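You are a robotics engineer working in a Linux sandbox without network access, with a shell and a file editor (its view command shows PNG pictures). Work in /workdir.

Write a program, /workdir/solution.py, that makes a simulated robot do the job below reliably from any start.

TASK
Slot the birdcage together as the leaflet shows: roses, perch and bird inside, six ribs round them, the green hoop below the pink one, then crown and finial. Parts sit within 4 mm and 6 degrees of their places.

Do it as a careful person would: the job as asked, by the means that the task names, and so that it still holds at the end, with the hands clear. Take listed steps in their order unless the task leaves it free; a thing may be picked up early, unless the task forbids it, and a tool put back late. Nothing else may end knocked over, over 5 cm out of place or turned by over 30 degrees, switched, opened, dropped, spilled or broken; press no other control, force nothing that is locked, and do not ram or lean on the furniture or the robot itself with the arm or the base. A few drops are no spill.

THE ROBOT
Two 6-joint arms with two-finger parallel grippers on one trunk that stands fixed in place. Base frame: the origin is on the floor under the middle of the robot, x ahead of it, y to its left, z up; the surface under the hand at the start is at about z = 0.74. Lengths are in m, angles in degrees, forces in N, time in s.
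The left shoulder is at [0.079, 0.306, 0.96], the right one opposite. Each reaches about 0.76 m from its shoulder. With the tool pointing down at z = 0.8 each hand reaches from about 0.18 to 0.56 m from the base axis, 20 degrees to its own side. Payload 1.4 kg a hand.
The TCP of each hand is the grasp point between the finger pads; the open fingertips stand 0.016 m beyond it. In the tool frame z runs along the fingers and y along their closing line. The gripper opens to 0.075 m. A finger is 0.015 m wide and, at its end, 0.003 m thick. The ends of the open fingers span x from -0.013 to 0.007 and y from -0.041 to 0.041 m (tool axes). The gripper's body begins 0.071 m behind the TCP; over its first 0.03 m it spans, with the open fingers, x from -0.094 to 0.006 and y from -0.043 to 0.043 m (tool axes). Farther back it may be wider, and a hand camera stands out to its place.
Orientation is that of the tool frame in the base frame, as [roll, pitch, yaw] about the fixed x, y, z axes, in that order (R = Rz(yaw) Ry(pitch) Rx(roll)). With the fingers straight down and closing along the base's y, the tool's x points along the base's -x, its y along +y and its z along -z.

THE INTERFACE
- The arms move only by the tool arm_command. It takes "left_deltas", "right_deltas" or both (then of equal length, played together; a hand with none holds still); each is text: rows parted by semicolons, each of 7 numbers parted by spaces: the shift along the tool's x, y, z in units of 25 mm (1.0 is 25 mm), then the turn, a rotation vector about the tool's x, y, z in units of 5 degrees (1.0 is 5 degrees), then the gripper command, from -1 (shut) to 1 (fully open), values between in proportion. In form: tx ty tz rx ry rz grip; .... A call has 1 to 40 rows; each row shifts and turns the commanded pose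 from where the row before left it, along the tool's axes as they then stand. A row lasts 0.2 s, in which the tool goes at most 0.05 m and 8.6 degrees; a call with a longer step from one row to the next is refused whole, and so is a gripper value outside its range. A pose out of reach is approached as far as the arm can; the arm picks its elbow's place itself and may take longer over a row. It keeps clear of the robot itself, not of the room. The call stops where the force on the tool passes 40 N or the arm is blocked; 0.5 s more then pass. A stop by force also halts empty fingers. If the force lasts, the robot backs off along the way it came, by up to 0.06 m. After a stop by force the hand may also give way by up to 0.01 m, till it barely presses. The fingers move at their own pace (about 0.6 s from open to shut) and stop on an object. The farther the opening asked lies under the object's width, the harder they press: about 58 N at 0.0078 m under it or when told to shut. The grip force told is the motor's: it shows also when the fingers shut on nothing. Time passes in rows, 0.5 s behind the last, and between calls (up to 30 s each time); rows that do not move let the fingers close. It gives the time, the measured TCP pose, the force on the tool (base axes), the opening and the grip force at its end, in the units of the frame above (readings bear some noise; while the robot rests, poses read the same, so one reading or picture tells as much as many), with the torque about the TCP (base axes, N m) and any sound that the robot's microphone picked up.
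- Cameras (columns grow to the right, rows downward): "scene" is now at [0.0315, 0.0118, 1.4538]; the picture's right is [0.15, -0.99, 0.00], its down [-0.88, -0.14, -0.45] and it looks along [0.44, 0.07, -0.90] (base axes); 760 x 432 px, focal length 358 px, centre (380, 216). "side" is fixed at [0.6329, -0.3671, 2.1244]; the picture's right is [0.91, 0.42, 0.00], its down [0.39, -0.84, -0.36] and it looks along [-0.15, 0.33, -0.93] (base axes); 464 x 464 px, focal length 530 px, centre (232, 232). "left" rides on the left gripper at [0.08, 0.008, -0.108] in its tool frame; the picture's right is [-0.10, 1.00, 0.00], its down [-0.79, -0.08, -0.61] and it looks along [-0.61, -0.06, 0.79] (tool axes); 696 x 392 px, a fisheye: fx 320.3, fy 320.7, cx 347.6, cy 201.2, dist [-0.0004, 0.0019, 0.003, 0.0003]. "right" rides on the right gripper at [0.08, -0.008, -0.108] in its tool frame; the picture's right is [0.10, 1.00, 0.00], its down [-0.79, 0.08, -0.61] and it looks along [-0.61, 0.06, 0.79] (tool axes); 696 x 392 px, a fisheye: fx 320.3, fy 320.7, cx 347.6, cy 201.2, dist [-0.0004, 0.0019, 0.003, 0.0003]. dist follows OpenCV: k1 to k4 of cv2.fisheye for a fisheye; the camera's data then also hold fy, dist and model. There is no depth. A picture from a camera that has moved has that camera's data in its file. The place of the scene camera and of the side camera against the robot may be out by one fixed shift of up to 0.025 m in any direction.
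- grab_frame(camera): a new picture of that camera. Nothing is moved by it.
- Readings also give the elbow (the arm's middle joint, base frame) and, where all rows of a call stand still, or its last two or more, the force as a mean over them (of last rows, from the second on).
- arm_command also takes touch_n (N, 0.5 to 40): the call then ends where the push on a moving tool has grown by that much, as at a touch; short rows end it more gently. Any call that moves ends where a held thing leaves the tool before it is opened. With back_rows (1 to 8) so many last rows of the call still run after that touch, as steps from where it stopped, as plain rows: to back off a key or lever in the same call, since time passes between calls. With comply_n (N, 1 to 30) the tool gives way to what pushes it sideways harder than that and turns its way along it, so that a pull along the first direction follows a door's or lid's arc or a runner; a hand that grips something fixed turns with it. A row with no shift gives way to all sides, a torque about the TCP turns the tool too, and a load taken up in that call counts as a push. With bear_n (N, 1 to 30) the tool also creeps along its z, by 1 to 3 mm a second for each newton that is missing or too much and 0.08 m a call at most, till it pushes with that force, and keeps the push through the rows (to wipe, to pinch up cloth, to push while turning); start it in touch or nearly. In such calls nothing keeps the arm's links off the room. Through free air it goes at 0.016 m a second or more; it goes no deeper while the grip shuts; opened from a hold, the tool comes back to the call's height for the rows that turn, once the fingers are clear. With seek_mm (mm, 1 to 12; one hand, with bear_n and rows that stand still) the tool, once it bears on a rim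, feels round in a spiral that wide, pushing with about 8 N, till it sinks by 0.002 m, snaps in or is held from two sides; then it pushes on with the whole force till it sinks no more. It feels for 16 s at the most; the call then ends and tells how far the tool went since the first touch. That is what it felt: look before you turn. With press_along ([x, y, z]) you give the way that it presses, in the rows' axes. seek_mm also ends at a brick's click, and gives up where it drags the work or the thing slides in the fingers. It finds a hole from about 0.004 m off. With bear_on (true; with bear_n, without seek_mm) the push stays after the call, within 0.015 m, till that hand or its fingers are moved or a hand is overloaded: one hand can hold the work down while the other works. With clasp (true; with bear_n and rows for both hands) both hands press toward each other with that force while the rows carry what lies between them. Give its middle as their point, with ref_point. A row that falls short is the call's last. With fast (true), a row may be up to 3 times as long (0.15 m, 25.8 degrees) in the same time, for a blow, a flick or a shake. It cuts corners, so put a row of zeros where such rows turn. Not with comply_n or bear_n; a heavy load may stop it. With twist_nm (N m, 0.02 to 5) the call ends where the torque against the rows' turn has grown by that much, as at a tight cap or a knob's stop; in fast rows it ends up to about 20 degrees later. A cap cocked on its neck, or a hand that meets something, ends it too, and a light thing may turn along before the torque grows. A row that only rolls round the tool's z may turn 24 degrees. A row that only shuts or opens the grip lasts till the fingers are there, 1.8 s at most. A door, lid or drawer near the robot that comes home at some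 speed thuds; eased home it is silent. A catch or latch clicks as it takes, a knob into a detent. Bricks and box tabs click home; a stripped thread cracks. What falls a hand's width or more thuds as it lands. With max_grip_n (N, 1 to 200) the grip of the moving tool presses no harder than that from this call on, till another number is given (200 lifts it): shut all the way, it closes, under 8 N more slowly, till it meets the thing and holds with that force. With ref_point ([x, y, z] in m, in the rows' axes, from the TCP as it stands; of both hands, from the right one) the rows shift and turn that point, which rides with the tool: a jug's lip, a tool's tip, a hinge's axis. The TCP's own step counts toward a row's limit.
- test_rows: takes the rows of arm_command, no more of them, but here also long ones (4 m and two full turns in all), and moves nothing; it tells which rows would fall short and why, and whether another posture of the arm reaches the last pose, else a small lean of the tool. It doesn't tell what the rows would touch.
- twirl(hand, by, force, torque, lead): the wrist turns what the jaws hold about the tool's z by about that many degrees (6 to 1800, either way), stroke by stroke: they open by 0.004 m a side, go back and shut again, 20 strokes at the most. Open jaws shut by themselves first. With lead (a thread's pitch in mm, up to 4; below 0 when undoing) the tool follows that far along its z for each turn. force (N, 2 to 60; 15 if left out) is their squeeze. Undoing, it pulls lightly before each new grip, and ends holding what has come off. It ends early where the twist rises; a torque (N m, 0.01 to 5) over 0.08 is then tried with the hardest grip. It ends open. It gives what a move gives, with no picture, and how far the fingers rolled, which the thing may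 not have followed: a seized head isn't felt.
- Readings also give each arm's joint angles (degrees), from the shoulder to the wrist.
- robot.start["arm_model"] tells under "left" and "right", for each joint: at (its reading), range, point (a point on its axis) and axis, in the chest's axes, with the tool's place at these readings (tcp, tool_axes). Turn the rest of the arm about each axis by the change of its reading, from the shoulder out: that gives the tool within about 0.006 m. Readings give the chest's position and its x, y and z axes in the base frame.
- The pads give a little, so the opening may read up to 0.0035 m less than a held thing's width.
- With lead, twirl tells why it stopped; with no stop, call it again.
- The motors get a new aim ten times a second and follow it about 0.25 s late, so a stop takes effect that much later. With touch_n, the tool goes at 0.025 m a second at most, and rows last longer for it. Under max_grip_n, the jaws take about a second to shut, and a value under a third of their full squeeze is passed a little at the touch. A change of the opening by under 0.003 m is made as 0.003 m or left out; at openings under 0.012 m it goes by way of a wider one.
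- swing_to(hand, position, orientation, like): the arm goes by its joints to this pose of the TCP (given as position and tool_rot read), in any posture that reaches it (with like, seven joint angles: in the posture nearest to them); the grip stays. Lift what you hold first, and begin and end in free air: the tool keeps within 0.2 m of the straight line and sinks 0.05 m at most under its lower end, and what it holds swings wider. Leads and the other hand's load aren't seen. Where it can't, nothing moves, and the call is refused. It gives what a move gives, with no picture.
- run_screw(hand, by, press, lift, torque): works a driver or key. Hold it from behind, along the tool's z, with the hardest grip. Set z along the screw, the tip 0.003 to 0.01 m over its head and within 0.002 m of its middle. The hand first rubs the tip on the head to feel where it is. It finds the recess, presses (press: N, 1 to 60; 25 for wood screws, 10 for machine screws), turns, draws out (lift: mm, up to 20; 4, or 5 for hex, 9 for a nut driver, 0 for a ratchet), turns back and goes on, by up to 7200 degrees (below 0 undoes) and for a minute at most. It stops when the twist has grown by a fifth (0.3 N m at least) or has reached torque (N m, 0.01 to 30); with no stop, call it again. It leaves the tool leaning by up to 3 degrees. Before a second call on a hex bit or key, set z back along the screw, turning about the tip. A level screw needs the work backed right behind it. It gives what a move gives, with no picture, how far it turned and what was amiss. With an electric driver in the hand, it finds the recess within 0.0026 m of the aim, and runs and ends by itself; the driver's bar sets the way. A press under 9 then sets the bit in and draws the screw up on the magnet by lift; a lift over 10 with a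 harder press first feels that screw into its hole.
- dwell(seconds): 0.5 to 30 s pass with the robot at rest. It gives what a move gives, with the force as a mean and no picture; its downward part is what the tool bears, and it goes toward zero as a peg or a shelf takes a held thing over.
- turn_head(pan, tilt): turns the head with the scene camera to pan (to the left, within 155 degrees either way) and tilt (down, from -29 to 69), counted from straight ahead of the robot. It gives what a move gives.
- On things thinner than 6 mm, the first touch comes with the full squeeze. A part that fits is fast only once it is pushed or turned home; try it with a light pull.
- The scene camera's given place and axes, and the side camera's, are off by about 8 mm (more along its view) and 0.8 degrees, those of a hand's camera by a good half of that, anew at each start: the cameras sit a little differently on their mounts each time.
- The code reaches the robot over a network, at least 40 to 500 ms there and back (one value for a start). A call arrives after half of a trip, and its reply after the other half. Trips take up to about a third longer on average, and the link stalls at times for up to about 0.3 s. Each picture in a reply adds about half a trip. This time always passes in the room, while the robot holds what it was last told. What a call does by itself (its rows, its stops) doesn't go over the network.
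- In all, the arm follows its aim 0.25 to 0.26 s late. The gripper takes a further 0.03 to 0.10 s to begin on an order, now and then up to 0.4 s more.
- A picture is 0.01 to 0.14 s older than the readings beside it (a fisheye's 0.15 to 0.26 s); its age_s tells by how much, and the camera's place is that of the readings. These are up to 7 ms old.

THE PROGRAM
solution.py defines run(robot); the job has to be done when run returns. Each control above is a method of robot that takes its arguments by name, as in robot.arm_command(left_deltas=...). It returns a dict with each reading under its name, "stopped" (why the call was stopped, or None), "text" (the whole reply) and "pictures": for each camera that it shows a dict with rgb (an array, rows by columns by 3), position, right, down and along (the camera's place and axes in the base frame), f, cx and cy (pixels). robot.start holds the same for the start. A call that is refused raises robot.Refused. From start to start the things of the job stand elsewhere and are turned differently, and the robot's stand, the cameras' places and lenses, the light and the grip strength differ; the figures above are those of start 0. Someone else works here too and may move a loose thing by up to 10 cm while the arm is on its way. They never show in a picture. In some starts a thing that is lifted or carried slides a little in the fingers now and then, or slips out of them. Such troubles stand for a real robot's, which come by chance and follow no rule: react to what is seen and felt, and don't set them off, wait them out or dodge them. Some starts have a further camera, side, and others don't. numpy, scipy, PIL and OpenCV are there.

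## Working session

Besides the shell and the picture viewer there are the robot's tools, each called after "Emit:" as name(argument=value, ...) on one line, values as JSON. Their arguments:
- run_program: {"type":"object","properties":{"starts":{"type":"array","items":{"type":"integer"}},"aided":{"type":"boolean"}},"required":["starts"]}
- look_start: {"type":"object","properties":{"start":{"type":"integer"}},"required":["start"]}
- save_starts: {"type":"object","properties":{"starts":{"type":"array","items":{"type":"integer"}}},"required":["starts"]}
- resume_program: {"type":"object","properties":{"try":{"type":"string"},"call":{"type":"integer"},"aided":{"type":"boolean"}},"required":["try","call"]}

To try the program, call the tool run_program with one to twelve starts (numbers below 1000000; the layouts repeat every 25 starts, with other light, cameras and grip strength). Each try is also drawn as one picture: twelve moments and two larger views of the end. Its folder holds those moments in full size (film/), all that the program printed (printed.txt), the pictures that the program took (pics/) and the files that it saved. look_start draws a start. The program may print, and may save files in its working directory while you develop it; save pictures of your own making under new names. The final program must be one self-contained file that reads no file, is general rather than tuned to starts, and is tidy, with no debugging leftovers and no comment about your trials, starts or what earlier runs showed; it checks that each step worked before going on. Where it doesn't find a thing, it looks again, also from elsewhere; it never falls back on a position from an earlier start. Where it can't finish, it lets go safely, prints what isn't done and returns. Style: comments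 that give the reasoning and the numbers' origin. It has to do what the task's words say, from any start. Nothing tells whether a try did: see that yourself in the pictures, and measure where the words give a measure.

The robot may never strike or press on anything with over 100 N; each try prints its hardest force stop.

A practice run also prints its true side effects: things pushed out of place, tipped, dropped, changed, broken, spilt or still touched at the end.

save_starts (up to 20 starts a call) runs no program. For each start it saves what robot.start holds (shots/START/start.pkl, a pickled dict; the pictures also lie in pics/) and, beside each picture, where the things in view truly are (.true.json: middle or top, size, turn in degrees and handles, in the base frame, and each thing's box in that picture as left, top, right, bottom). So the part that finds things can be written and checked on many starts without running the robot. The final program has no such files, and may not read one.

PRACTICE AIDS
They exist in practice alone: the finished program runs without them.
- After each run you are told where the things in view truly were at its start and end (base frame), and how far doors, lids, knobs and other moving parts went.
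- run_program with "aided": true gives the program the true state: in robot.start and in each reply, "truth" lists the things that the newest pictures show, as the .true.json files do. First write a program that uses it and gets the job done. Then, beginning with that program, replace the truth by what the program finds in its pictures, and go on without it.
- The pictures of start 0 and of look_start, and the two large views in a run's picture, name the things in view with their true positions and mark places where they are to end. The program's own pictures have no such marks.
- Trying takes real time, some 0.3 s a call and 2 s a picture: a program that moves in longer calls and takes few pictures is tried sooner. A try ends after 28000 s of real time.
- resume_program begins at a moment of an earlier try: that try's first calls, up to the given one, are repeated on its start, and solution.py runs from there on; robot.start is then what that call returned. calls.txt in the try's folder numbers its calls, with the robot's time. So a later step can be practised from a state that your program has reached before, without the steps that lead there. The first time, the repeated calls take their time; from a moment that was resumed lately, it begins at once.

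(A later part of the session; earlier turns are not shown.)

```bash
cd /workdir && cat src/k_plan.py; sed -n 1,200p src/l_job.py
```

```text
# ----------------------------------------------------------------------------------------------
# Planning. A part goes to its place in the hand that picks it up if one grasp serves at both ends;
# else it changes hands in the air, or is set down where, and turned as, it can be taken better.
# ----------------------------------------------------------------------------------------------

PICK_LIFT = 30
SIGHT = np.array([-0.33, 0, 0.94])        # in the tool: the camera's best line of sight, clear of the fingertips

Meeting = collections.namedtuple("Meeting", "cost hold giver_tool taker")
Relay = collections.namedtuple("Relay", "cost hold stance")


def either_hand(room, *what):
    return sorted((stance for hand in HANDS for stance in stances(room, hand, *what)), key=lambda s: s.cost)


def direct_pick(picks, placings):
    """The cheapest pick whose hand and grasp also serve at the place, as (cost, pick), or None."""
    best = best_of_each(placings)
    pairs = [(pick.cost + best[key].cost, pick) for key, pick in best_of_each(picks).items() if key in best]
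    return min(pairs, key=lambda pair: pair[0], default=None)


@functools.lru_cache(2)
def giving_poses(hand):
    """Easy poses in the space that both arms share (base frame), with a cost that keeps the part low over the table."""
    turns = [tool_turn(*angles) for angles in itertools.product(range(-180, 180, 20), (15, 35, 55, 75), range(-90, 91, 30))]
    spots = np.array(list(itertools.product((290, 345, 400), range(-160, 161, 80), (830, 870, 920, 980))), float)
    poses = np.tile(np.eye(4), (len(spots), len(turns), 1, 1))
    poses[..., :3, :3], poses[..., :3, 3] = turns, spots[:, None]
    poses = poses.reshape(-1, 4, 4)
    reach = np.minimum(*(joints_for(hand, T)[1] for T in (poses, backed(poses))))
    poses, reach = poses[reach > 15], reach[reach > 15]
    return poses, 25 / np.minimum(reach, 35) + (poses[:, 2, 3] - 830) / 100 + (400 - poses[:, 0, 3]) / 150


def gap_between_grippers(relative, widths):
    """The least gap while the taker comes in open and shuts, and the giver opens. relative: taker in giver."""
    gap = np.inf
    for giver, taker, back in ((SPARE, 0, 0), (0, SPARE, 0), (0, SPARE, 18), (0, 0, 0), (SPARE, 0, -18)):
        (a, r), (b, s) = (gripper_balls(round(min(w + spare, WIDEST))) for w, spare in zip(widths, (giver, taker)))
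        gap = min(gap, (cdist(a + Z * min(back, 0), carry(relative, b - Z * max(back, 0))) - r[:, None] - s).min())
        if gap < 4:
            break
    return gap


def near_any(poses, others, mm, degrees):
    """Which of an array of poses lie within so many mm and degrees of one of the others."""
    others = np.reshape(others, (-1, 4, 4))
    cosines = (np.einsum("aij,bij->ab", poses[:, :3, :3], others[:, :3, :3]) - 1) / 2
    return ((cdist(poses[:, :3, 3], others[:, :3, 3]) < mm) & (cosines > np.cos(np.radians(degrees)))).any(1)


def blindness(eyes, point):
    """A cost for each pose of a hand's camera that misses a point, or has too little mat in view to be located by it."""
    seen = (np.r_[[point], np.mgrid[-200:141:40, -440:441:40, :1].reshape(3, -1).T] - eyes[:, None, :3, 3]) @ eyes[:, :3, :3]
    outside = np.maximum(angle_between(seen, seen * [1, 0, 1]) - 33, angle_between(seen * [1, 0, 1], Z) - 53)
    steradians = 40 ** 2 * eyes[:, 2, 3] * np.sum((outside[:, 1:] < 0) / np.linalg.norm(seen[:, 1:], axis=-1) ** 3, 1)
    return np.clip(outside[:, 0] / 10, 0, 2) + 1.2 * (steradians < 0.12)


def find_meeting(room, kind, holds, takings, shunned=()):
    """The best way to pass a part from one of the holds to one of the takings of the other hand, or None.

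    shunned are tool poses that the giver keeps away from."""
    solid, turns = SOLIDS[kind], twins(kind)[::3 if kind in ROUND else 1]
    pairs = [(hold.cost + taking.cost, hold, taking, inverse(hold.grasp.G) @ twin @ taking.grasp.G)
             for hold in best_of_each(holds).values() for taking in best_of_each(takings).values()
             if hold.hand != taking.hand for twin in turns]
    # Two grippers can't come from nearly the same side; and the further apart they hold, the safer.
    pairs = sorted((p for p in pairs if p[3][2, 2] < 0.6), key=lambda p: p[0] + 30 / (10 + np.linalg.norm(p[3][:3, 3])))
    givers, found, tried = {}, [], 0
    for cost, hold, taking, relative in pairs[:3000]:
        gap = gap_between_grippers(relative, (hold.grasp.width, taking.grasp.width))
        if gap < 4:
            continue
        if hold.hand not in givers:
            poses, costs = giving_poses(hold.hand)
            poses = inverse(room.board) @ poses
            clear = room.roughly_clear(poses, 20) & ~near_any(poses, shunned, 70, 35)
            givers[hold.hand] = poses[clear], costs[clear]
        poses, costs = givers[hold.hand]
        takers = poses @ relative
        reach = np.minimum(*(joints_for(taking.hand, room.board @ T)[1] for T in (takers, backed(takers))))
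        those = np.nonzero(reach > 12)[0]
        those = those[room.roughly_clear(takers[those], 20) & room.roughly_clear(backed(takers[those]), 15)]
        # The taker's camera should have the mat behind the part, and not the bright wall.
        costs = cost + 15 / min(gap, 25) + costs + 25 / np.clip(reach, 1, 35) + 1.5 * (takers[:, 2, :3] @ SIGHT + 1)
        opening, load = min(taking.grasp.width + SPARE, WIDEST), (solid, inverse(hold.grasp.G))
        for k in those[np.argsort(costs[those])[:12]]:
            (a, r), (b, s) = (arm_balls(hand, room.board, T[None], WIDEST) for hand, T in ((hold.hand, poses[k]), (taking.hand, takers[k])))
            arms_apart = (cdist(a[0, r > 25], b[0, s > 25]) - r[r > 25, None] - s[s > 25]).min() > 20
            if (arms_apart and room.clearance(hold.hand, np.array([poses[k], backed(poses[k])]), 40, load).min() > 18
                    and room.clearance(taking.hand, np.array([takers[k], backed(takers[k])]), opening).min() > 15):
                found.append(Meeting(costs[k], hold, poses[k], taking._replace(tool=takers[k], opening=opening, away=-takers[k, :3, 2])))
                break
        tried += 1
        if len(found) >= 8 or tried > (40 if found else 200):
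            break
    return min(found, key=lambda m: m.cost, default=None)


def go_betweens(kind, held, placings):
    """Holds of the other hand that leave room both for the present hold and for one that serves at the place."""
    def go_together(a, b):
        relatives = inverse(a.G) @ twins(kind)[::3 if kind in ROUND else 1] @ b.G
        return any(T[2, 2] < 0 and gap_between_grippers(T, (a.width, b.width)) > 6 for T in relatives)

    onward = [s.grasp for s in best_of_each(placings).values() if s.hand == held.hand][:6]
    return [Stance(g.cost / 2, OTHER[held.hand], g, None, None, None) for g in GRASPS[kind]
            if go_together(held.grasp, g) and any(go_together(g, last) for last in onward)]


def free_spots(room, kind):
    """Places on the bare mat with room round them, those midway between the arms first, no two close together."""
    radius = min(SOLIDS[kind].radius, 35)
    spots = np.array([(x, y, 0.0) for x in range(-190, 121, 15) for y in range(-400, 401, 15)])
    spots = spots[in_box(spots, MAT, -radius - 8)]
    space = room.tree.query(spots)[0] - radius
    base = carry(room.board, spots)
    cost = np.hypot((base[:, 0] - 400) / 120, base[:, 1] / 200) + 15 / np.clip(space, 1, 40)
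    chosen = []
    for k in np.argsort(cost):
        if space[k] > 8 and all(np.linalg.norm(spots[k] - spot) > 70 for spot in chosen):
            chosen.append(spots[k])
    return chosen[:7]


def find_relay(room, kind, holds, placings, rests, margin=1.0):
    """The best way to set a part down, from one of the holds and in one of the rests, to be taken straight to its place."""
    solid, found = SOLIDS[kind], []
    holds, placing_grasps = best_of_each(holds), list({id(s.grasp): s.grasp for s in placings}.values())[:16]
    for number, spot in enumerate(free_spots(room, kind)):
        for rest in rests:
            for yaw in range(0, 1 if kind in ROUND and abs(rest[2, 2]) > 0.99 else 360, 30):
                R = turn(Z * yaw) @ rest
                T = pose(R, spot - (R @ solid.middle) * [1, 1, 0] - Z * (solid.all_corners @ R[2]).min())
                onward = direct_pick(either_hand(room, kind, T, PICK_LIFT, placing_grasps), placings)
                for hand in {hand for hand, _ in holds} if onward else ():
                    grasps = [hold.grasp for hold in holds.values() if hold.hand == hand][:8]
                    for stance in stances(room, hand, kind, T, PICK_LIFT, grasps, margin)[:20]:
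                        hold = holds[hand, id(stance.grasp)]
                        found.append(Relay(hold.cost + stance.cost + onward[0] + 0.2 * number, hold, stance))
        if found:
            break
    return min(found, key=lambda r: r.cost, default=None)


def find_put_down(room, hand, kind, P, opening):
    """The stance that brings a held part lowest onto a free spot of the mat, however it then tips over, or None."""
    solid, found = SOLIDS[kind], []
    turns = np.array([tool_turn(*angles) for angles in itertools.product(range(-180, 180, 20), range(0, 81, 10), range(-90, 91, 30))])
    corners, middle = place_all(np.array([pose(R) for R in turns]), carry(P, solid.all_corners)), turns @ carry(P, solid.middle)
    lowest = corners[..., 2].min(1)
    for number, spot in enumerate(free_spots(room, kind)):
        tools = np.tile(np.eye(4), (len(turns), 1, 1))
        tools[:, :3, :3], tools[:, :3, 3] = turns, spot - np.c_[middle[:, :2], lowest]
        those = np.nonzero(np.minimum(*(joints_for(hand, room.board @ T)[1] for T in (tools, backed(tools)))) > 7)[0]
        those = those[room.roughly_clear(tools[those], 3)]
        costs = (middle[:, 2] - lowest) / 10 + turns[:, 2, 2] + 0.3 * number
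        those = those[np.argsort(costs[those])[:60]]
        those = those[np.minimum(room.clearance(hand, tools[those], opening, (solid, P)),
                                 room.clearance(hand, backed(tools[those]), opening)) > 2]
        found += [Stance(costs[k], hand, None, tools[k], opening, -turns[k, :, 2]) for k in those[:1]]
    return min(found, key=lambda s: s.cost, default=None)


def at_rest(kind, T, eye):
    """A fitted pose of a loose part, set right by what is known of how things lie. eye is where it was seen from."""
    solid, axis = SOLIDS[kind], T[:3, 2]
    if kind in ROUND:
        # Its spin is free, and is chosen so that its y is level. A tilt that is close to a rest is that rest.
        tilt, level = angle_between(axis, Z), np.ptp(support_under(carry(T, solid.skin(5.0)))) == 0
        rest = min((rest[1] for rest in RESTS[kind]), key=lambda rest: abs(rest - tilt))
        tilt = rest if abs(rest - tilt) < 5 and (level or rest % 180 == 0) else tilt
        R = turn(Z * np.degrees(np.arctan2(axis[1], axis[0])) * (tilt % 180 != 0)) @ turn(Y * tilt)
        T = pose(R, carry(T, solid.middle) - R @ solid.middle)
    if kind in PEG_DEPTH and axis[2] > 0.97 and T[2, 3] - support_under(T[:3, 3]) < 4:
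        return T                                                                # its peg is in a hole
    # A picture tells the distance least well, so the part slides along the line of sight till it just touches.
    points = carry(T, np.vstack([solid.skin(), solid.all_corners]))
    sunk, afloat = ((points[:, 2] - support_under(points, grow)).min() for grow in (-2.5, 2.5))
    sight = unit(eye - T[:3, 3])
    return shifted(T, -(sunk if -8 < sunk < 0 else afloat if 0 < afloat < 3 else 0) * sight / max(sight[2], 0.5))


def vantages(room, hand, now, points, screens, balls, across=None, distances=(170, 220, 270, 330, 400)):
    """Tool poses from which a hand's camera sees these points past screens and balls, best first.

    With across, a direction from which another camera looks, the best ones look at right angles to that."""
    turns = np.array([tool_turn(*angles) for angles in itertools.product(range(-180, 180, 15), range(0, 61, 12))])
    poses, costs, middle = [], [], points.mean(0)
    for distance, aside in itertools.product(distances, (0, -0.4, 0.4)):
        sight = turns @ unit(SIGHT + Y * aside)
        T = np.tile(np.eye(4), (len(turns), 1, 1))
        T[:, :3, :3], T[:, :3, 3] = turns, middle - distance * sight - turns @ MOUNT[hand][:3, 3]
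        cost = distance / 100 + abs(aside) + np.abs(angle_between(sight, -Z) - (30 if across is None else 55)) / 30
        poses.append(T), costs.append(cost + (0 if across is None else 3 * (sight @ unit(across)) ** 2))
    poses, costs = np.concatenate(poses), np.concatenate(costs)
    joints, reach = joints_for(hand, room.board @ poses)
    costs += np.abs(joints - joints_for(hand, room.board @ now)[0]).max(1) / 100
    those = np.nonzero(reach > 8)[0]
    those = those[room.roughly_clear(poses[those], 22)]
    those = those[np.argsort(costs[those])[:150]]
    those = those[room.clearance(hand, poses[those], 50) > 20][:40]
    for k in those:
        costs[k] += 4 * (1 - in_sight(carry(poses[k], MOUNT[hand][:3, 3]), points, screens, balls).mean())
    return poses[those[np.argsort(costs[those])]]
# ----------------------------------------------------------------------------------------------
# The job
# ----------------------------------------------------------------------------------------------

TOUCH = 10              # N; the force that the motors tell wanders by about 4
PRESENT = 0.45          # the support of an outline that is there is 0.5 to 0.9, of one that isn't under 0.3


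class Part:
    """T is where it is (None if that isn't known); place is the number of the place that it fills, if any."""

    def __init__(self, kind):
        self.kind, self.solid, self.T, self.place, self.views = kind, SOLIDS[kind], None, None, []
        self.amiss = False      # it was put in, has been shut in, and no longer looks right


class Hold:
    """A part in a hand. P is its pose in the tool, rest the turn in which it lay."""

    def __init__(self, hand, part, P, grasp, width):
        self.hand, self.part, self.P, self.width = hand, part, P, width
        self.grasp_width, self.rest = grasp.width, part.T[:3, :3]
        self.worth, self.plain = 1.0, True      # how well its outline fitted last time, and whether it could be made out
        self.troubles = 0

    def stance(self):
        return Stance(0.0, self.hand, Grasp(inverse(self.P), max(self.grasp_width, round(self.width)), 0.0), None, None, None)


# Base frame. Parked, a hand is high and to its own side; from the lookouts the cameras cover the table between them.
PARKED = {hand: pose(tool_turn(0, 10), [290, side * 380, 1010]) for hand, side in zip(HANDS, (1, -1))}
LOOKOUTS = [(260, 180, 0, -15), (260, 400, 0, -15), (330, 60, -60, 0), (420, 330, -70, 10), (400, 250, 60, 0), (250, 0, -20, -25)]


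PATIENCE = 3000         # s; three times what the job takes when all goes well


class Job:
    def __init__(self, robot):
        self.rig, self.hold = Rig(robot), None
        self.parts = [Part(kind) for kind, _ in PLACES]
        self.failed = []        # tool poses from which something didn't work
        self.audit_due = False

    # -- What stands where ---------------------------------------------------------------------

    def things(self, *but):
        if self.hold:
            self.hold.part.T = self.rig.tool(self.hold.hand) @ self.hold.P
        return self.rig.fixtures() + [(p.solid, p.T) for p in self.parts if p.T is not None and p not in but]

    def wobbly(self):
        """The parts that stand on the tips of their pegs. A touch topples them, and then they may roll off the table."""
        return [p for p in self.parts if p.kind in PEG_DEPTH and p.T is not None and p.T[2, 2] > 0.99 and p.T[2, 3] < 10]

    def room(self, *but, other_arm=None):
        halos = [(p.solid, shifted(p.T, 3 * heading(a))) for p in self.wobbly() if p not in but for a in range(0, 360, 90)]
        return Room(self.rig.board, self.things(*but) + halos, other_arm)

    def look(self, camera):
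        return self.rig.look(camera, self.things())

    def filling(self, number):
        """The part that fills a place, or None."""
        return next((part for part in self.parts if number is not None and part.place == number), None)

    def target(self, number):
        """A place, set by the part that bears it where that one has play in its own seat."""
        kind, T = PLACES[number]
        bearer = self.filling(BEARER.get(kind))
        place = self.rig.floor @ T
        return pose(place[:3, :3], carry(bearer.T, (T - PLACES[bearer.place][1])[:3, 3])) if bearer else place

    def seated(self, number, T):
        kind, place = PLACES[number][0], self.target(number)
        apart, turned = difference(kind, place, T)
        if kind not in PEGGED:
            return apart < 3.5 and turned < 5
        # A peg that is all the way down is in its hole, which holds it upright; only the bird can still face amiss.
        askew = abs(step_between(place, T)[5]) if kind == "bird" else 0
        return abs(T[2, 3] - place[2, 3]) < 2.8 and apart < 6 and turned < 12 and askew < 4.5

    def placed(self):
        return sorted((part for part in self.parts if part.place is not None), key=lambda part: part.place)

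    def in_cage(self, part):
        return np.hypot(*(part.T - self.rig.floor)[:2, 3]) < SLOT_RADIUS + 10 and part.T[2, 2] > 0.9

    def follow_cage(self, views):
        """The floor lies loose, and a few newtons slide it. Moves it, with all that is in, to where close views show it."""
        rig, things = self.rig, self.things()
        views = [view for view in views if view.located and np.linalg.norm((view.T - rig.floor)[:3, 3]) < 450]
        outlines = [(view, marks_outline(FLOOR_MARKS, rig.floor, view, things)) for view in views]
        # The parts have play in their seats, so it takes a good sight of the floor itself to tell a small move.
        least = 1.2 if sum(len(marks[0]) for _, marks in outlines) > 120 else 4.0
        for view, (solid, T) in itertools.product(views, [(FLOOR, rig.floor), *((p.solid, p.T) for p in self.placed())]):
            *shape, rough = outline(solid, T, view, view.screens + [thing for thing in things if thing[1] is not T], 6.0)
            outlines.append((view, (*shape, rough + 1.0)))
        for mm, degrees, enough in ((2.5, 1.5, LOCATED), (12, 6, PRESENT)):
            spread = spread_at(spread_of([mm, mm, 0.01], [0.01, 0.01, degrees]), -rig.floor[:3, 3])
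            fit = fit_move(outlines, np.eye(4), spread, 5, 500)
            if fit.support > enough and fit.count > 100:
                move = nudged(np.eye(4), step_between(np.eye(4), fit.T) * [1, 1, 0, 0, 0, 1])
                slots = carry(rig.floor, heading(SLOT_ANGLES) * SLOT_RADIUS)
                if np.linalg.norm(carry(move, slots) - slots, axis=1).max() > least:
                    rig.floor = move @ rig.floor
                    for part in self.placed():
                        part.T = move @ part.T
                return

    # -- Getting about -------------------------------------------------------------------------

    def go(self, hand, goal, opening=None):
        """Takes a hand to goal if there is a way past everything as it stands. Returns whether there is."""
        rig, carried = self.rig, [self.hold.part] if self.hold and self.hold.hand == hand else []
        room = self.room(*carried, other_arm=rig.balls(OTHER[hand]))
        load = (self.hold.part.solid, self.hold.P) if carried else None
        if room.clearance(hand, goal[None], opening or rig.opening(hand), load)[0] < -2:
            return False
        if opening and room.clearance(hand, goal[None], rig.opening(hand))[0] < 3 and opening < rig.opening(hand) - 3:
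            rig.set_jaws(hand, opening)
        way = find_way(room, hand, rig.tool(hand), goal, rig.opening(hand), load)
        if way is None:
            return False
        # The arm cuts corners by up to half a row's length, so it slows down where there is little room.
        gaps = minimum_filter1d(room.clearance(hand, way, rig.opening(hand), load), 3)
        stopped = rig.follow(hand, way, pace=np.clip(1.8 * gaps, 14, 40), opening=opening)
        if stopped:
            raise Trouble("the %s hand was stopped on its way: %s" % (hand, stopped))
        return True

    def park(self, hand):
        """Returns whether the hand is out of the way."""
        goal = inverse(self.rig.board) @ PARKED[hand]
        return np.abs(step_between(self.rig.tool(hand), goal)).max() < 15 or self.go(hand, goal)

    def travel(self, hand, goal, opening=None):
        """Like go, but the other hand makes way if it is empty and has to."""
        other_is_free = not self.hold or self.hold.hand == hand
        if not (self.go(hand, goal, opening) or other_is_free and self.park(OTHER[hand]) and self.go(hand, goal, opening)):
            raise Trouble("there is no clear way for the %s hand" % hand)

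    def make_room(self, hand, poses):
        """Parks the other hand if it stands near any of these poses of this one."""
        room = Room(self.rig.board, [], self.rig.balls(OTHER[hand]))
        if room.arm_gaps(*arm_balls(hand, self.rig.board, np.array(poses), WIDEST)).min() < 25 and not self.park(OTHER[hand]):
            raise Trouble("the %s hand can't get out of the way" % OTHER[hand])

    def watch(self, hand, points, but=(), holder_poses=()):
        """Brings an empty hand to where it sees these points. Returns whether it got there."""
        rig, other = self.rig, OTHER[hand]
        poses = np.array([rig.tool(other), *holder_poses])
        centres, radii = arm_balls(other, rig.board, poses, rig.opening(other) + SPARE)
        room = self.room(other_arm=(centres.reshape(-1, 3), np.tile(radii, len(poses))))
        screens = self.things(*but) + [(gripper_solid(round(rig.opening(other))), poses[min(1, len(poses) - 1)]),
                                       (BEAM, inverse(rig.board))]
        across = points.mean(0) - carry(poses[1], MOUNT[other][:3, 3]) if len(holder_poses) else None
        goals = vantages(room, hand, rig.tool(hand), points, screens, (centres[0, radii > 20], radii[radii > 20]), across)
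        return any(np.abs(step_between(rig.tool(hand), goal)).max() < 12 or self.go(hand, goal) for goal in goals[:3])

    # -- Finding -------------------------------------------------------------------------------

    def lost(self, kind=None):
        return [p for p in self.parts if p.T is None and kind in (None, p.kind)]

    def loose(self, kind):
        return [p for p in self.parts if p.kind == kind and p.place is None and p.T is not None]

    def spot(self, views):
        """Looks for all lost parts in these views: first where they are laid out or belong, then anywhere."""
        views = [view for view in views if view.located]
        self.follow_cage(views)
        open_places = [(kind, self.target(number)) for number, (kind, _) in enumerate(PLACES) if not self.filling(number)]
        for kind, T in [*(("rib", T) for T in IN_RACK), *ON_RAILS.items(), *open_places[:1]]:
            if self.lost(kind) and all(p.T is None or difference(kind, p.T, T)[0] > 15 for p in self.parts if p.kind == kind):
                fit = fit_solid(SOLIDS[kind], T, spread_of([1, 1, 0.3], [0.7, 0.7, 1]), views, self.things(), tries=300)
                if fit.count > 40 and fit.support > PRESENT:
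                    self.lost(kind)[0].T = fit.T
        # Big parts come first, so that they aren't taken for small ones of their colour.
        for kind in ("green hoop", "pink hoop", "crown", "bird", "rose", "perch", "rib", "finial"):
            lost = self.lost(kind)
            for part, sighting in zip(lost, sightings(views, kind, self.things(), len(lost)) if lost else ()):
                part.views = sorted(views, key=lambda view: np.linalg.norm((view.T - sighting.T)[:3, 3]))
                part.T = at_rest(kind, sighting.T, part.views[0].T[:3, 3])

    def search(self, kind=None, earlier=()):
        """Looks from one place after another till all parts, or one of this kind, are found. Returns whether they are."""
        def lookouts():
            for hand in 2 * HANDS:      # one may stand in the other's way at first
                self.park(hand)
            yield [self.look(camera) for camera in (*HANDS, "scene")] + list(earlier)
            for x, y, towards, tilt in LOOKOUTS:
                views = []
                for hand, side in zip(HANDS, (1, -1)):
                    with contextlib.suppress(Trouble):
                        goal = pose(tool_turn(side * towards, tilt), [x, side * y, 990])
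                        self.travel(hand, inverse(self.rig.board) @ goal, WIDEST)
                        views.append(self.look(hand))
                yield views
```

```bash
cd /workdir && sed -n 200,470p src/l_job.py
```

```text
        missing = len(self.lost(kind))
        for views in lookouts():
            self.spot(views)
            if len(self.lost(kind)) < (missing if kind else 1):
                return True
        return False

    def sight(self, part, views):
        """Finds the part anew in close pictures, near where it was thought to be. Returns whether it is there."""
        kind, solid, known = part.kind, part.solid, self.things(part)
        middle, large = carry(part.T, solid.middle), solid.radius > 50
        earlier = [] if large else seen_by(part.views, middle)[:1]        # a second view tells the depth
        found = fit_solid(solid, part.T, about_middle(solid, part.T, [2, 2, 0.7], 2), views + earlier, known)
        if found.support < (PRESENT if large else 0.8):
            showing = seen_by(views, middle)
            tries = [sight_at(showing + more, kind, showing[0].pixels(middle), known, [part.T])
                     for more in ([earlier, []] if earlier else [[]]) if showing]
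            found = next((s for s in tries if s.score > max(CONVINCING - 0.05, tries[-1].score - 0.06)), None)
        if found is None:
            part.T = None
            self.spot(views)
            return False
        part.T, part.views = at_rest(kind, found.T, views[0].T[:3, 3]), views
        return True

    # -- Holding -------------------------------------------------------------------------------

    def check_grip(self):
        if self.rig.opening(self.hold.hand) < self.hold.width / 2:
            raise Trouble("the %s has left the fingers" % self.hold.part.kind)

    def measure(self, *watchers):
        """Finds the held part's pose in the hand, from the hand's own camera and any watchers'. Returns the views."""
        rig, hold, part = self.rig, self.hold, self.hold.part
        self.check_grip()
        own, *others = taken = [self.look(hand) for hand in (hold.hand, *watchers)]
        others, screens = [view for view in others if view.located], taken[-1].screens
        if others and not own.located:
            # The hand's own camera has no mat in view, so the part, as the watcher sees it, tells where the hand is.
            spread = rig.doubt(hold.hand, part.T[:3, 3]) + spread_of(1.5, 1)
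            seen = fit_solid(part.solid, part.T, spread, others, self.things(part))
            if seen.support > PRESENT:
                noise = spread_at(seen.covariance, seen.T[:3, :3] @ inverse(hold.P)[:3, 3]) + spread_of(1, 0.7)
                rig.correct(hold.hand, own, seen.T @ inverse(hold.P), noise)
                screens = own.screens
            else:
                others = []
        for view in taken:
            view.screens = screens
        self.fit_held(own.tool, [own, *others])
        return taken

    def fit_held(self, tool, views):
        """Between flat pads a part can slide along them and pivot about their closing line, but hardly do more."""
        hold, part, known = self.hold, self.hold.part, self.things(self.hold.part)

        def fit(pivot, mm, degrees):
            T = tool @ nudged(hold.P, np.r_[0, 0, 0, 0, pivot, 0], Z * 7)
            spread = spread_at(spread_of(mm, degrees, tool[:3, :3]), T[:3, 3] - carry(tool, Z * 7))
            return fit_solid(part.solid, T, spread, views, known)

        def worth(f):
            return (f.support + f.weakest) / 2      # a view along the pads can't see a pivot, and mustn't outvote one that does

        def merit(f):
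            return worth(f) - 0.07 - 0.004 * min(difference(part.kind, f.T, tool @ hold.P)[1], 25)

        loose = 0.5 if part.solid.radius > 50 else 1.0
        best = fit(0, [1.2, 0.7, 1.2], np.array([2, 3, 2]) * loose)
        if worth(best) < np.clip(hold.worth - 0.08, 0.55, 0.7):
            wider = [fit(pivot, [4, 1, 4], np.array([5, 9, 5]) * loose) for pivot in (0, -20 * loose, 20 * loose)]
            if max(f.support for f in [best, *wider]) < PRESENT:
                wider += [fit(pivot, [5, 1, 5], [6, 9, 6]) for pivot in (-90, -65, -40, -20, 20, 40, 65, 90)]
            best = max(wider, key=merit) if max(map(merit, wider)) > worth(best) else best
        if best.support > 0.3 and best.count > 30:
            hold.P, hold.worth = inverse(tool) @ best.T, worth(best)
        part.T, hold.plain = tool @ hold.P, best.support > 0.3 or best.count < 60

    def check_sight(self):
        if not self.hold.plain:
            raise Trouble("it can't be made out how the %s lies in the fingers" % self.hold.part.kind)

    def close_on(self, part, stance):
        """From the stand-off, goes in along the fingers and shuts them. Returns the new hold."""
        rig, hand, tool = self.rig, stance.hand, stance.tool
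        rig.settle(hand, stand_off(stance), 2.0)
        if rig.move(hand, tool, pace=5, touch_n=TOUCH) and np.linalg.norm(step_between(rig.tool(hand), tool)[:3]) > 3:
            rig.shift(hand, 25 * stance.away)
            raise Trouble("the %s hand met something on its way in to the %s" % (hand, part.kind))
        rig.settle(hand, tool, 1.5, tries=2)
        # Jaws that shut fast or hard on a small round thing can shoot it across the room; under 8 N they shut slowly.
        for force in [200] if part.solid.radius > 50 else [7, 25 if part.kind == "bird" else 200]:
            rig.set_jaws(hand, 0, force)
            width = rig.opening(hand)
            if not 0.65 * stance.grasp.width - 0.9 < width < stance.grasp.width + 6:        # the pads give a little
                rig.set_jaws(hand, stance.opening)
                rig.shift(hand, STAND_OFF * stance.away)
                raise Trouble("the fingers shut to %.0f mm on the %s" % (width, part.kind))
        # Shutting draws the part and the hand together along the closing line.
        P = inverse(rig.tool(hand)) @ part.T
        off = (P @ inverse(inverse(tool) @ part.T))[1, 3]
        return Hold(hand, part, shifted(P, -Y * off), stance.grasp, width)

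    def pick(self, part, stance):
        """Returns without the part if it turns out to lie otherwise than was planned for."""
        rig, hand, planned = self.rig, stance.hand, part.T
        self.make_room(hand, [stance.tool, stand_off(stance)])
        self.travel(hand, stand_off(stance), stance.opening)
        views, skin = [self.look(hand)], carry(planned, part.solid.skin(5.0))
        if unhidden(views[0], skin, views[0].screens).mean() < (0.15 if part.solid.radius > 50 else 0.6):
            views[:0] = [self.look(OTHER[hand])] if self.watch(OTHER[hand], skin, [part], [rig.tool(hand), stance.tool]) else []
        if not self.sight(part, views):
            raise Trouble("the %s is no longer where it was" % part.kind)
        apart, turned = difference(part.kind, planned, part.T)
        if apart > 7 or turned > 12:
            return
        # The hand follows the part's shift and its turn about the vertical; a fitted lean is too unsure to follow.
        twin = min(twins(part.kind), key=lambda t: np.linalg.norm(step_between(planned, part.T @ t)[3:]))
        part.T, pads = part.T @ twin, carry(stance.tool, Z * 7)
        step = np.r_[carry(part.T @ inverse(planned), pads) - pads, 0, 0, step_between(planned, part.T)[5]]
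        tool = nudged(stance.tool, step, pads)
        tools = moved([tool] * 4, np.outer(range(4), Z))
        gaps = self.room(part).clearance(hand, tools, stance.opening)
        if gaps.max() < 0.5:
            raise Trouble("the fingers have no room at the %s" % part.kind)
        tool = tools[np.argmax(gaps > min(2.0, gaps.max() - 0.3))]
        self.hold, part.place, part.views = self.close_on(part, stance._replace(tool=tool)), None, []
        if rig.shift(hand, Z * max(PICK_LIFT, FREE[part.kind] if self.in_cage(part) else 0), pace=8):
            raise Trouble("the %s could not be lifted" % part.kind)
        self.measure()

    def let_go(self, stance):
        hand, self.hold.part.T = self.hold.hand, self.rig.tool(self.hold.hand) @ self.hold.P
        self.rig.set_jaws(hand, stance.opening)
        self.hold = None
        if self.rig.shift(hand, STAND_OFF * stance.away, pace=10):
            raise Trouble("the %s hand was stopped as it backed off" % hand)

    def hand_over(self, meeting):
        rig, hold, taker = self.rig, self.hold, meeting.taker
        part, grasp_pose = hold.part, inverse(meeting.giver_tool @ hold.P) @ taker.tool
        self.make_room(hold.hand, [meeting.giver_tool])
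        self.travel(hold.hand, meeting.giver_tool)
        self.travel(taker.hand, stand_off(taker), taker.opening)
        planned = hold.P
        view = self.measure(taker.hand)[1]
        self.check_sight()
        if np.linalg.norm(carry(hold.P @ grasp_pose, Z * 7) - carry(planned @ grasp_pose, Z * 7)) > 6:
            return
        # What counts is where the part is as the taker sees it, whatever is amiss with either arm's place.
        fit = fit_solid(part.solid, part.T, about_middle(part.solid, part.T, 2.5, 1), [view], self.things(part))
        part.T = fit.T if fit.support > PRESENT else part.T
        new_hold = self.close_on(part, taker._replace(tool=part.T @ grasp_pose))
        new_hold.rest = hold.rest
        rig.set_jaws(hold.hand, min(hold.width + SPARE, WIDEST))
        self.hold = new_hold
        if rig.shift(hold.hand, -STAND_OFF * rig.tool(hold.hand)[:3, 2], pace=10):
            raise Trouble("the %s hand was stopped as it backed off" % hold.hand)
        self.measure(hold.hand)
        self.park(hold.hand)

    def set_down(self, stance):
        hand, part = stance.hand, self.hold.part
        self.make_room(hand, [stance.tool, stand_off(stance)])
        self.travel(hand, shifted(stance.tool, Z * 15))
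        self.measure()
        self.rig.shift(hand, -Z * (carry(part.T, part.solid.all_corners)[:, 2].min() + 0.5), pace=3, touch_n=TOUCH, pressing=True)
        self.let_go(stance)
        self.sight(part, [self.look(hand)])

    # -- Putting in ----------------------------------------------------------------------------

    def push(self, height):
        """Lowers the held part from this height over its place, step by step; if it sticks, lifts it back.

        The arm strays by a millimetre as it sets off, and a peg sticks on a rim from that far off. So the hand goes
        6 mm in, which is 3 N on a peg that has stuck, and stirs. Whenever it stays too high it stirs once more, wider
        and further back, since a stuck peg skates the way that the fingers point."""
        rig, hand, kind = self.rig, self.hold.hand, self.hold.part.kind
        top, back = rig.reading(hand)[2, 3], -2 * rig.tool(hand)[:3, 2] * [1, 1, 0]
        circle, first = heading(np.arange(0, 361, 45)), height - ENTRY[kind] + 6

        def sunk():
            return top - rig.reading(hand)[2, 3]

        # A hoop that catches on a rib tilts in the fingers unfelt, so it is looked at before it goes far.
        last = height + 2.5 if kind in PEGGED else min(height + 2.5, first + 7)
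        depths = np.linspace(first, last, int((last - first) / 8) + 2)
        for step, depth in zip(np.diff(depths, prepend=0), depths):
            stir = [*(2.5 * circle - Z * step), -Z * step] if depth == first else []
            rig.shift(hand, -Z * step, *stir, pace=2.5, pressing=True)
            if sunk() < min(depth, height) - 3:
                rig.shift(hand, *(back + (4.5 if depth == first else 2.5) * circle), 0 * Z, pace=2.5, pressing=True)
                if sunk() < min(depth, height) - 3.5:
                    return rig.withdraw(hand, Z * sunk())

    def insert(self, number, stance):
        """Lowers the held part into its place, measuring before and after each push, and lets go once it is home."""
        rig, hold, hand = self.rig, self.hold, stance.hand
        part, kind, place = hold.part, hold.part.kind, stance.tool @ inverse(stance.grasp.G)
        entry, bearer, twin = ENTRY[kind], self.filling(BEARER.get(kind)), inverse(self.target(number)) @ place
        tip = -Z * entry * (kind in PEGGED)
        poses = [shifted(stance.tool, Z * (entry + 2)), stance.tool, stand_off(stance), shifted(stance.tool, Z * FREE[kind])]
        self.make_room(hand, poses)
        self.travel(hand, poses[-1])
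        near_tip = part.solid.skin(5.0)[part.solid.skin(5.0)[:, 2] < 12]
        watched = self.watch(OTHER[hand], carry(shifted(place, Z * (entry + 2)), near_tip), [part], poses)
        watchers = [OTHER[hand]] * watched

        def tool_for(height, aside=np.zeros(3)):
            R = (place @ inverse(hold.P))[:3, :3]
            if kind in ROUND:
                R = swing((rig.tool(hand) @ hold.P)[:3, 2], Z) @ rig.tool(hand)[:3, :3]
            return pose(R, place[:3, 3] + Z * height + aside - R @ hold.P[:3, 3])

        def give_up(why):
            rig.withdraw(hand, Z * (max(FREE[kind] - height, 0) + 2 * rig.force(hand)))     # the arm gives 2 mm a newton
            raise Trouble("the %s %s" % (kind, why))

        pushes = corrections = presses = centrings = 0
        for _ in range(20):
            views = self.measure(*watchers)
            self.follow_cage(views)
            if bearer:
                fit = self.refit(bearer, views, [1, 1, 0.3], 1)
                bearer.T = fit.T if fit.support > PRESENT else bearer.T
            place = self.target(number) @ twin
            height, off = part.T[2, 3] - place[2, 3], (carry(part.T, tip) - place[:3, 3]) * [1, 1, 0]
            lean, aside = difference(kind, place, part.T)[1], heading(140.0 * pushes) * 1.2 * (pushes >= 2)
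            is_in = height < entry - 3 and np.linalg.norm(off) < (6 if height < 2.5 else 4)
            if not hold.plain:
                give_up("can't be made out in the fingers")
            elif is_in and height < (2.5 if presses else 1.3):
                # The ribs have play in their slots, so what rests on them is drawn to the middle before it is let go.
                drift = (part.T - rig.floor)[:3, 3] * [1, 1, 0]
                if kind in ("rose", "perch", "bird", "rib") or centrings == 2 or np.linalg.norm(drift) < 1.4:
                    break
                centrings += 1
                rig.shift(hand, -1.2 * drift, pace=2, pressing=True)
            elif pushes + presses >= 6 or lean > 15:
                give_up("doesn't go into its place")
            elif rig.force(hand) > 2 * TOUCH or corrections >= 2 and height > entry + 6:
                give_up("meets something over its place")
            elif is_in:
                presses += 1
                rig.move(hand, tool_for(-2.5), pace=3, touch_n=2 * TOUCH, pressing=True)
            elif height < entry + 0.5:
                # It may be in touch, and would drag the cage along if it went sideways now.
                rig.withdraw(hand, Z * (entry + 3 - height))
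            elif not self.has_room(np.array([tool_for(0), tool_for(entry + 2.5)])):
                give_up("has turned too far in the fingers")
            elif height < entry + 5.5 and lean < 4 and np.linalg.norm(off - aside) < 1.0 + 0.3 * corrections:
                pushes, corrections = pushes + 1, 0
                self.push(height)
            else:
                corrections += 1
                goal = tool_for(entry + 2.5, aside)
                if rig.move(hand, goal, pace=5 if height < entry + 20 else 10, touch_n=1.5 * TOUCH) is None:
                    rig.settle(hand, goal, 0.6, carry(hold.P, tip), 2)
        else:
            give_up("doesn't come to stand over its place")
        self.let_go(stance)
        views = [self.look(camera) for camera in (hand, *watchers)]
        if difference(kind, place, self.target(number))[1] < 5:
            self.verify(part, number, views)
        else:
            part.T = self.refit(part, views, 2, 2).T        # the bird was put in facing elsewhere, to be turned next

    def has_room(self, tools):
        hand = self.hold.hand
```

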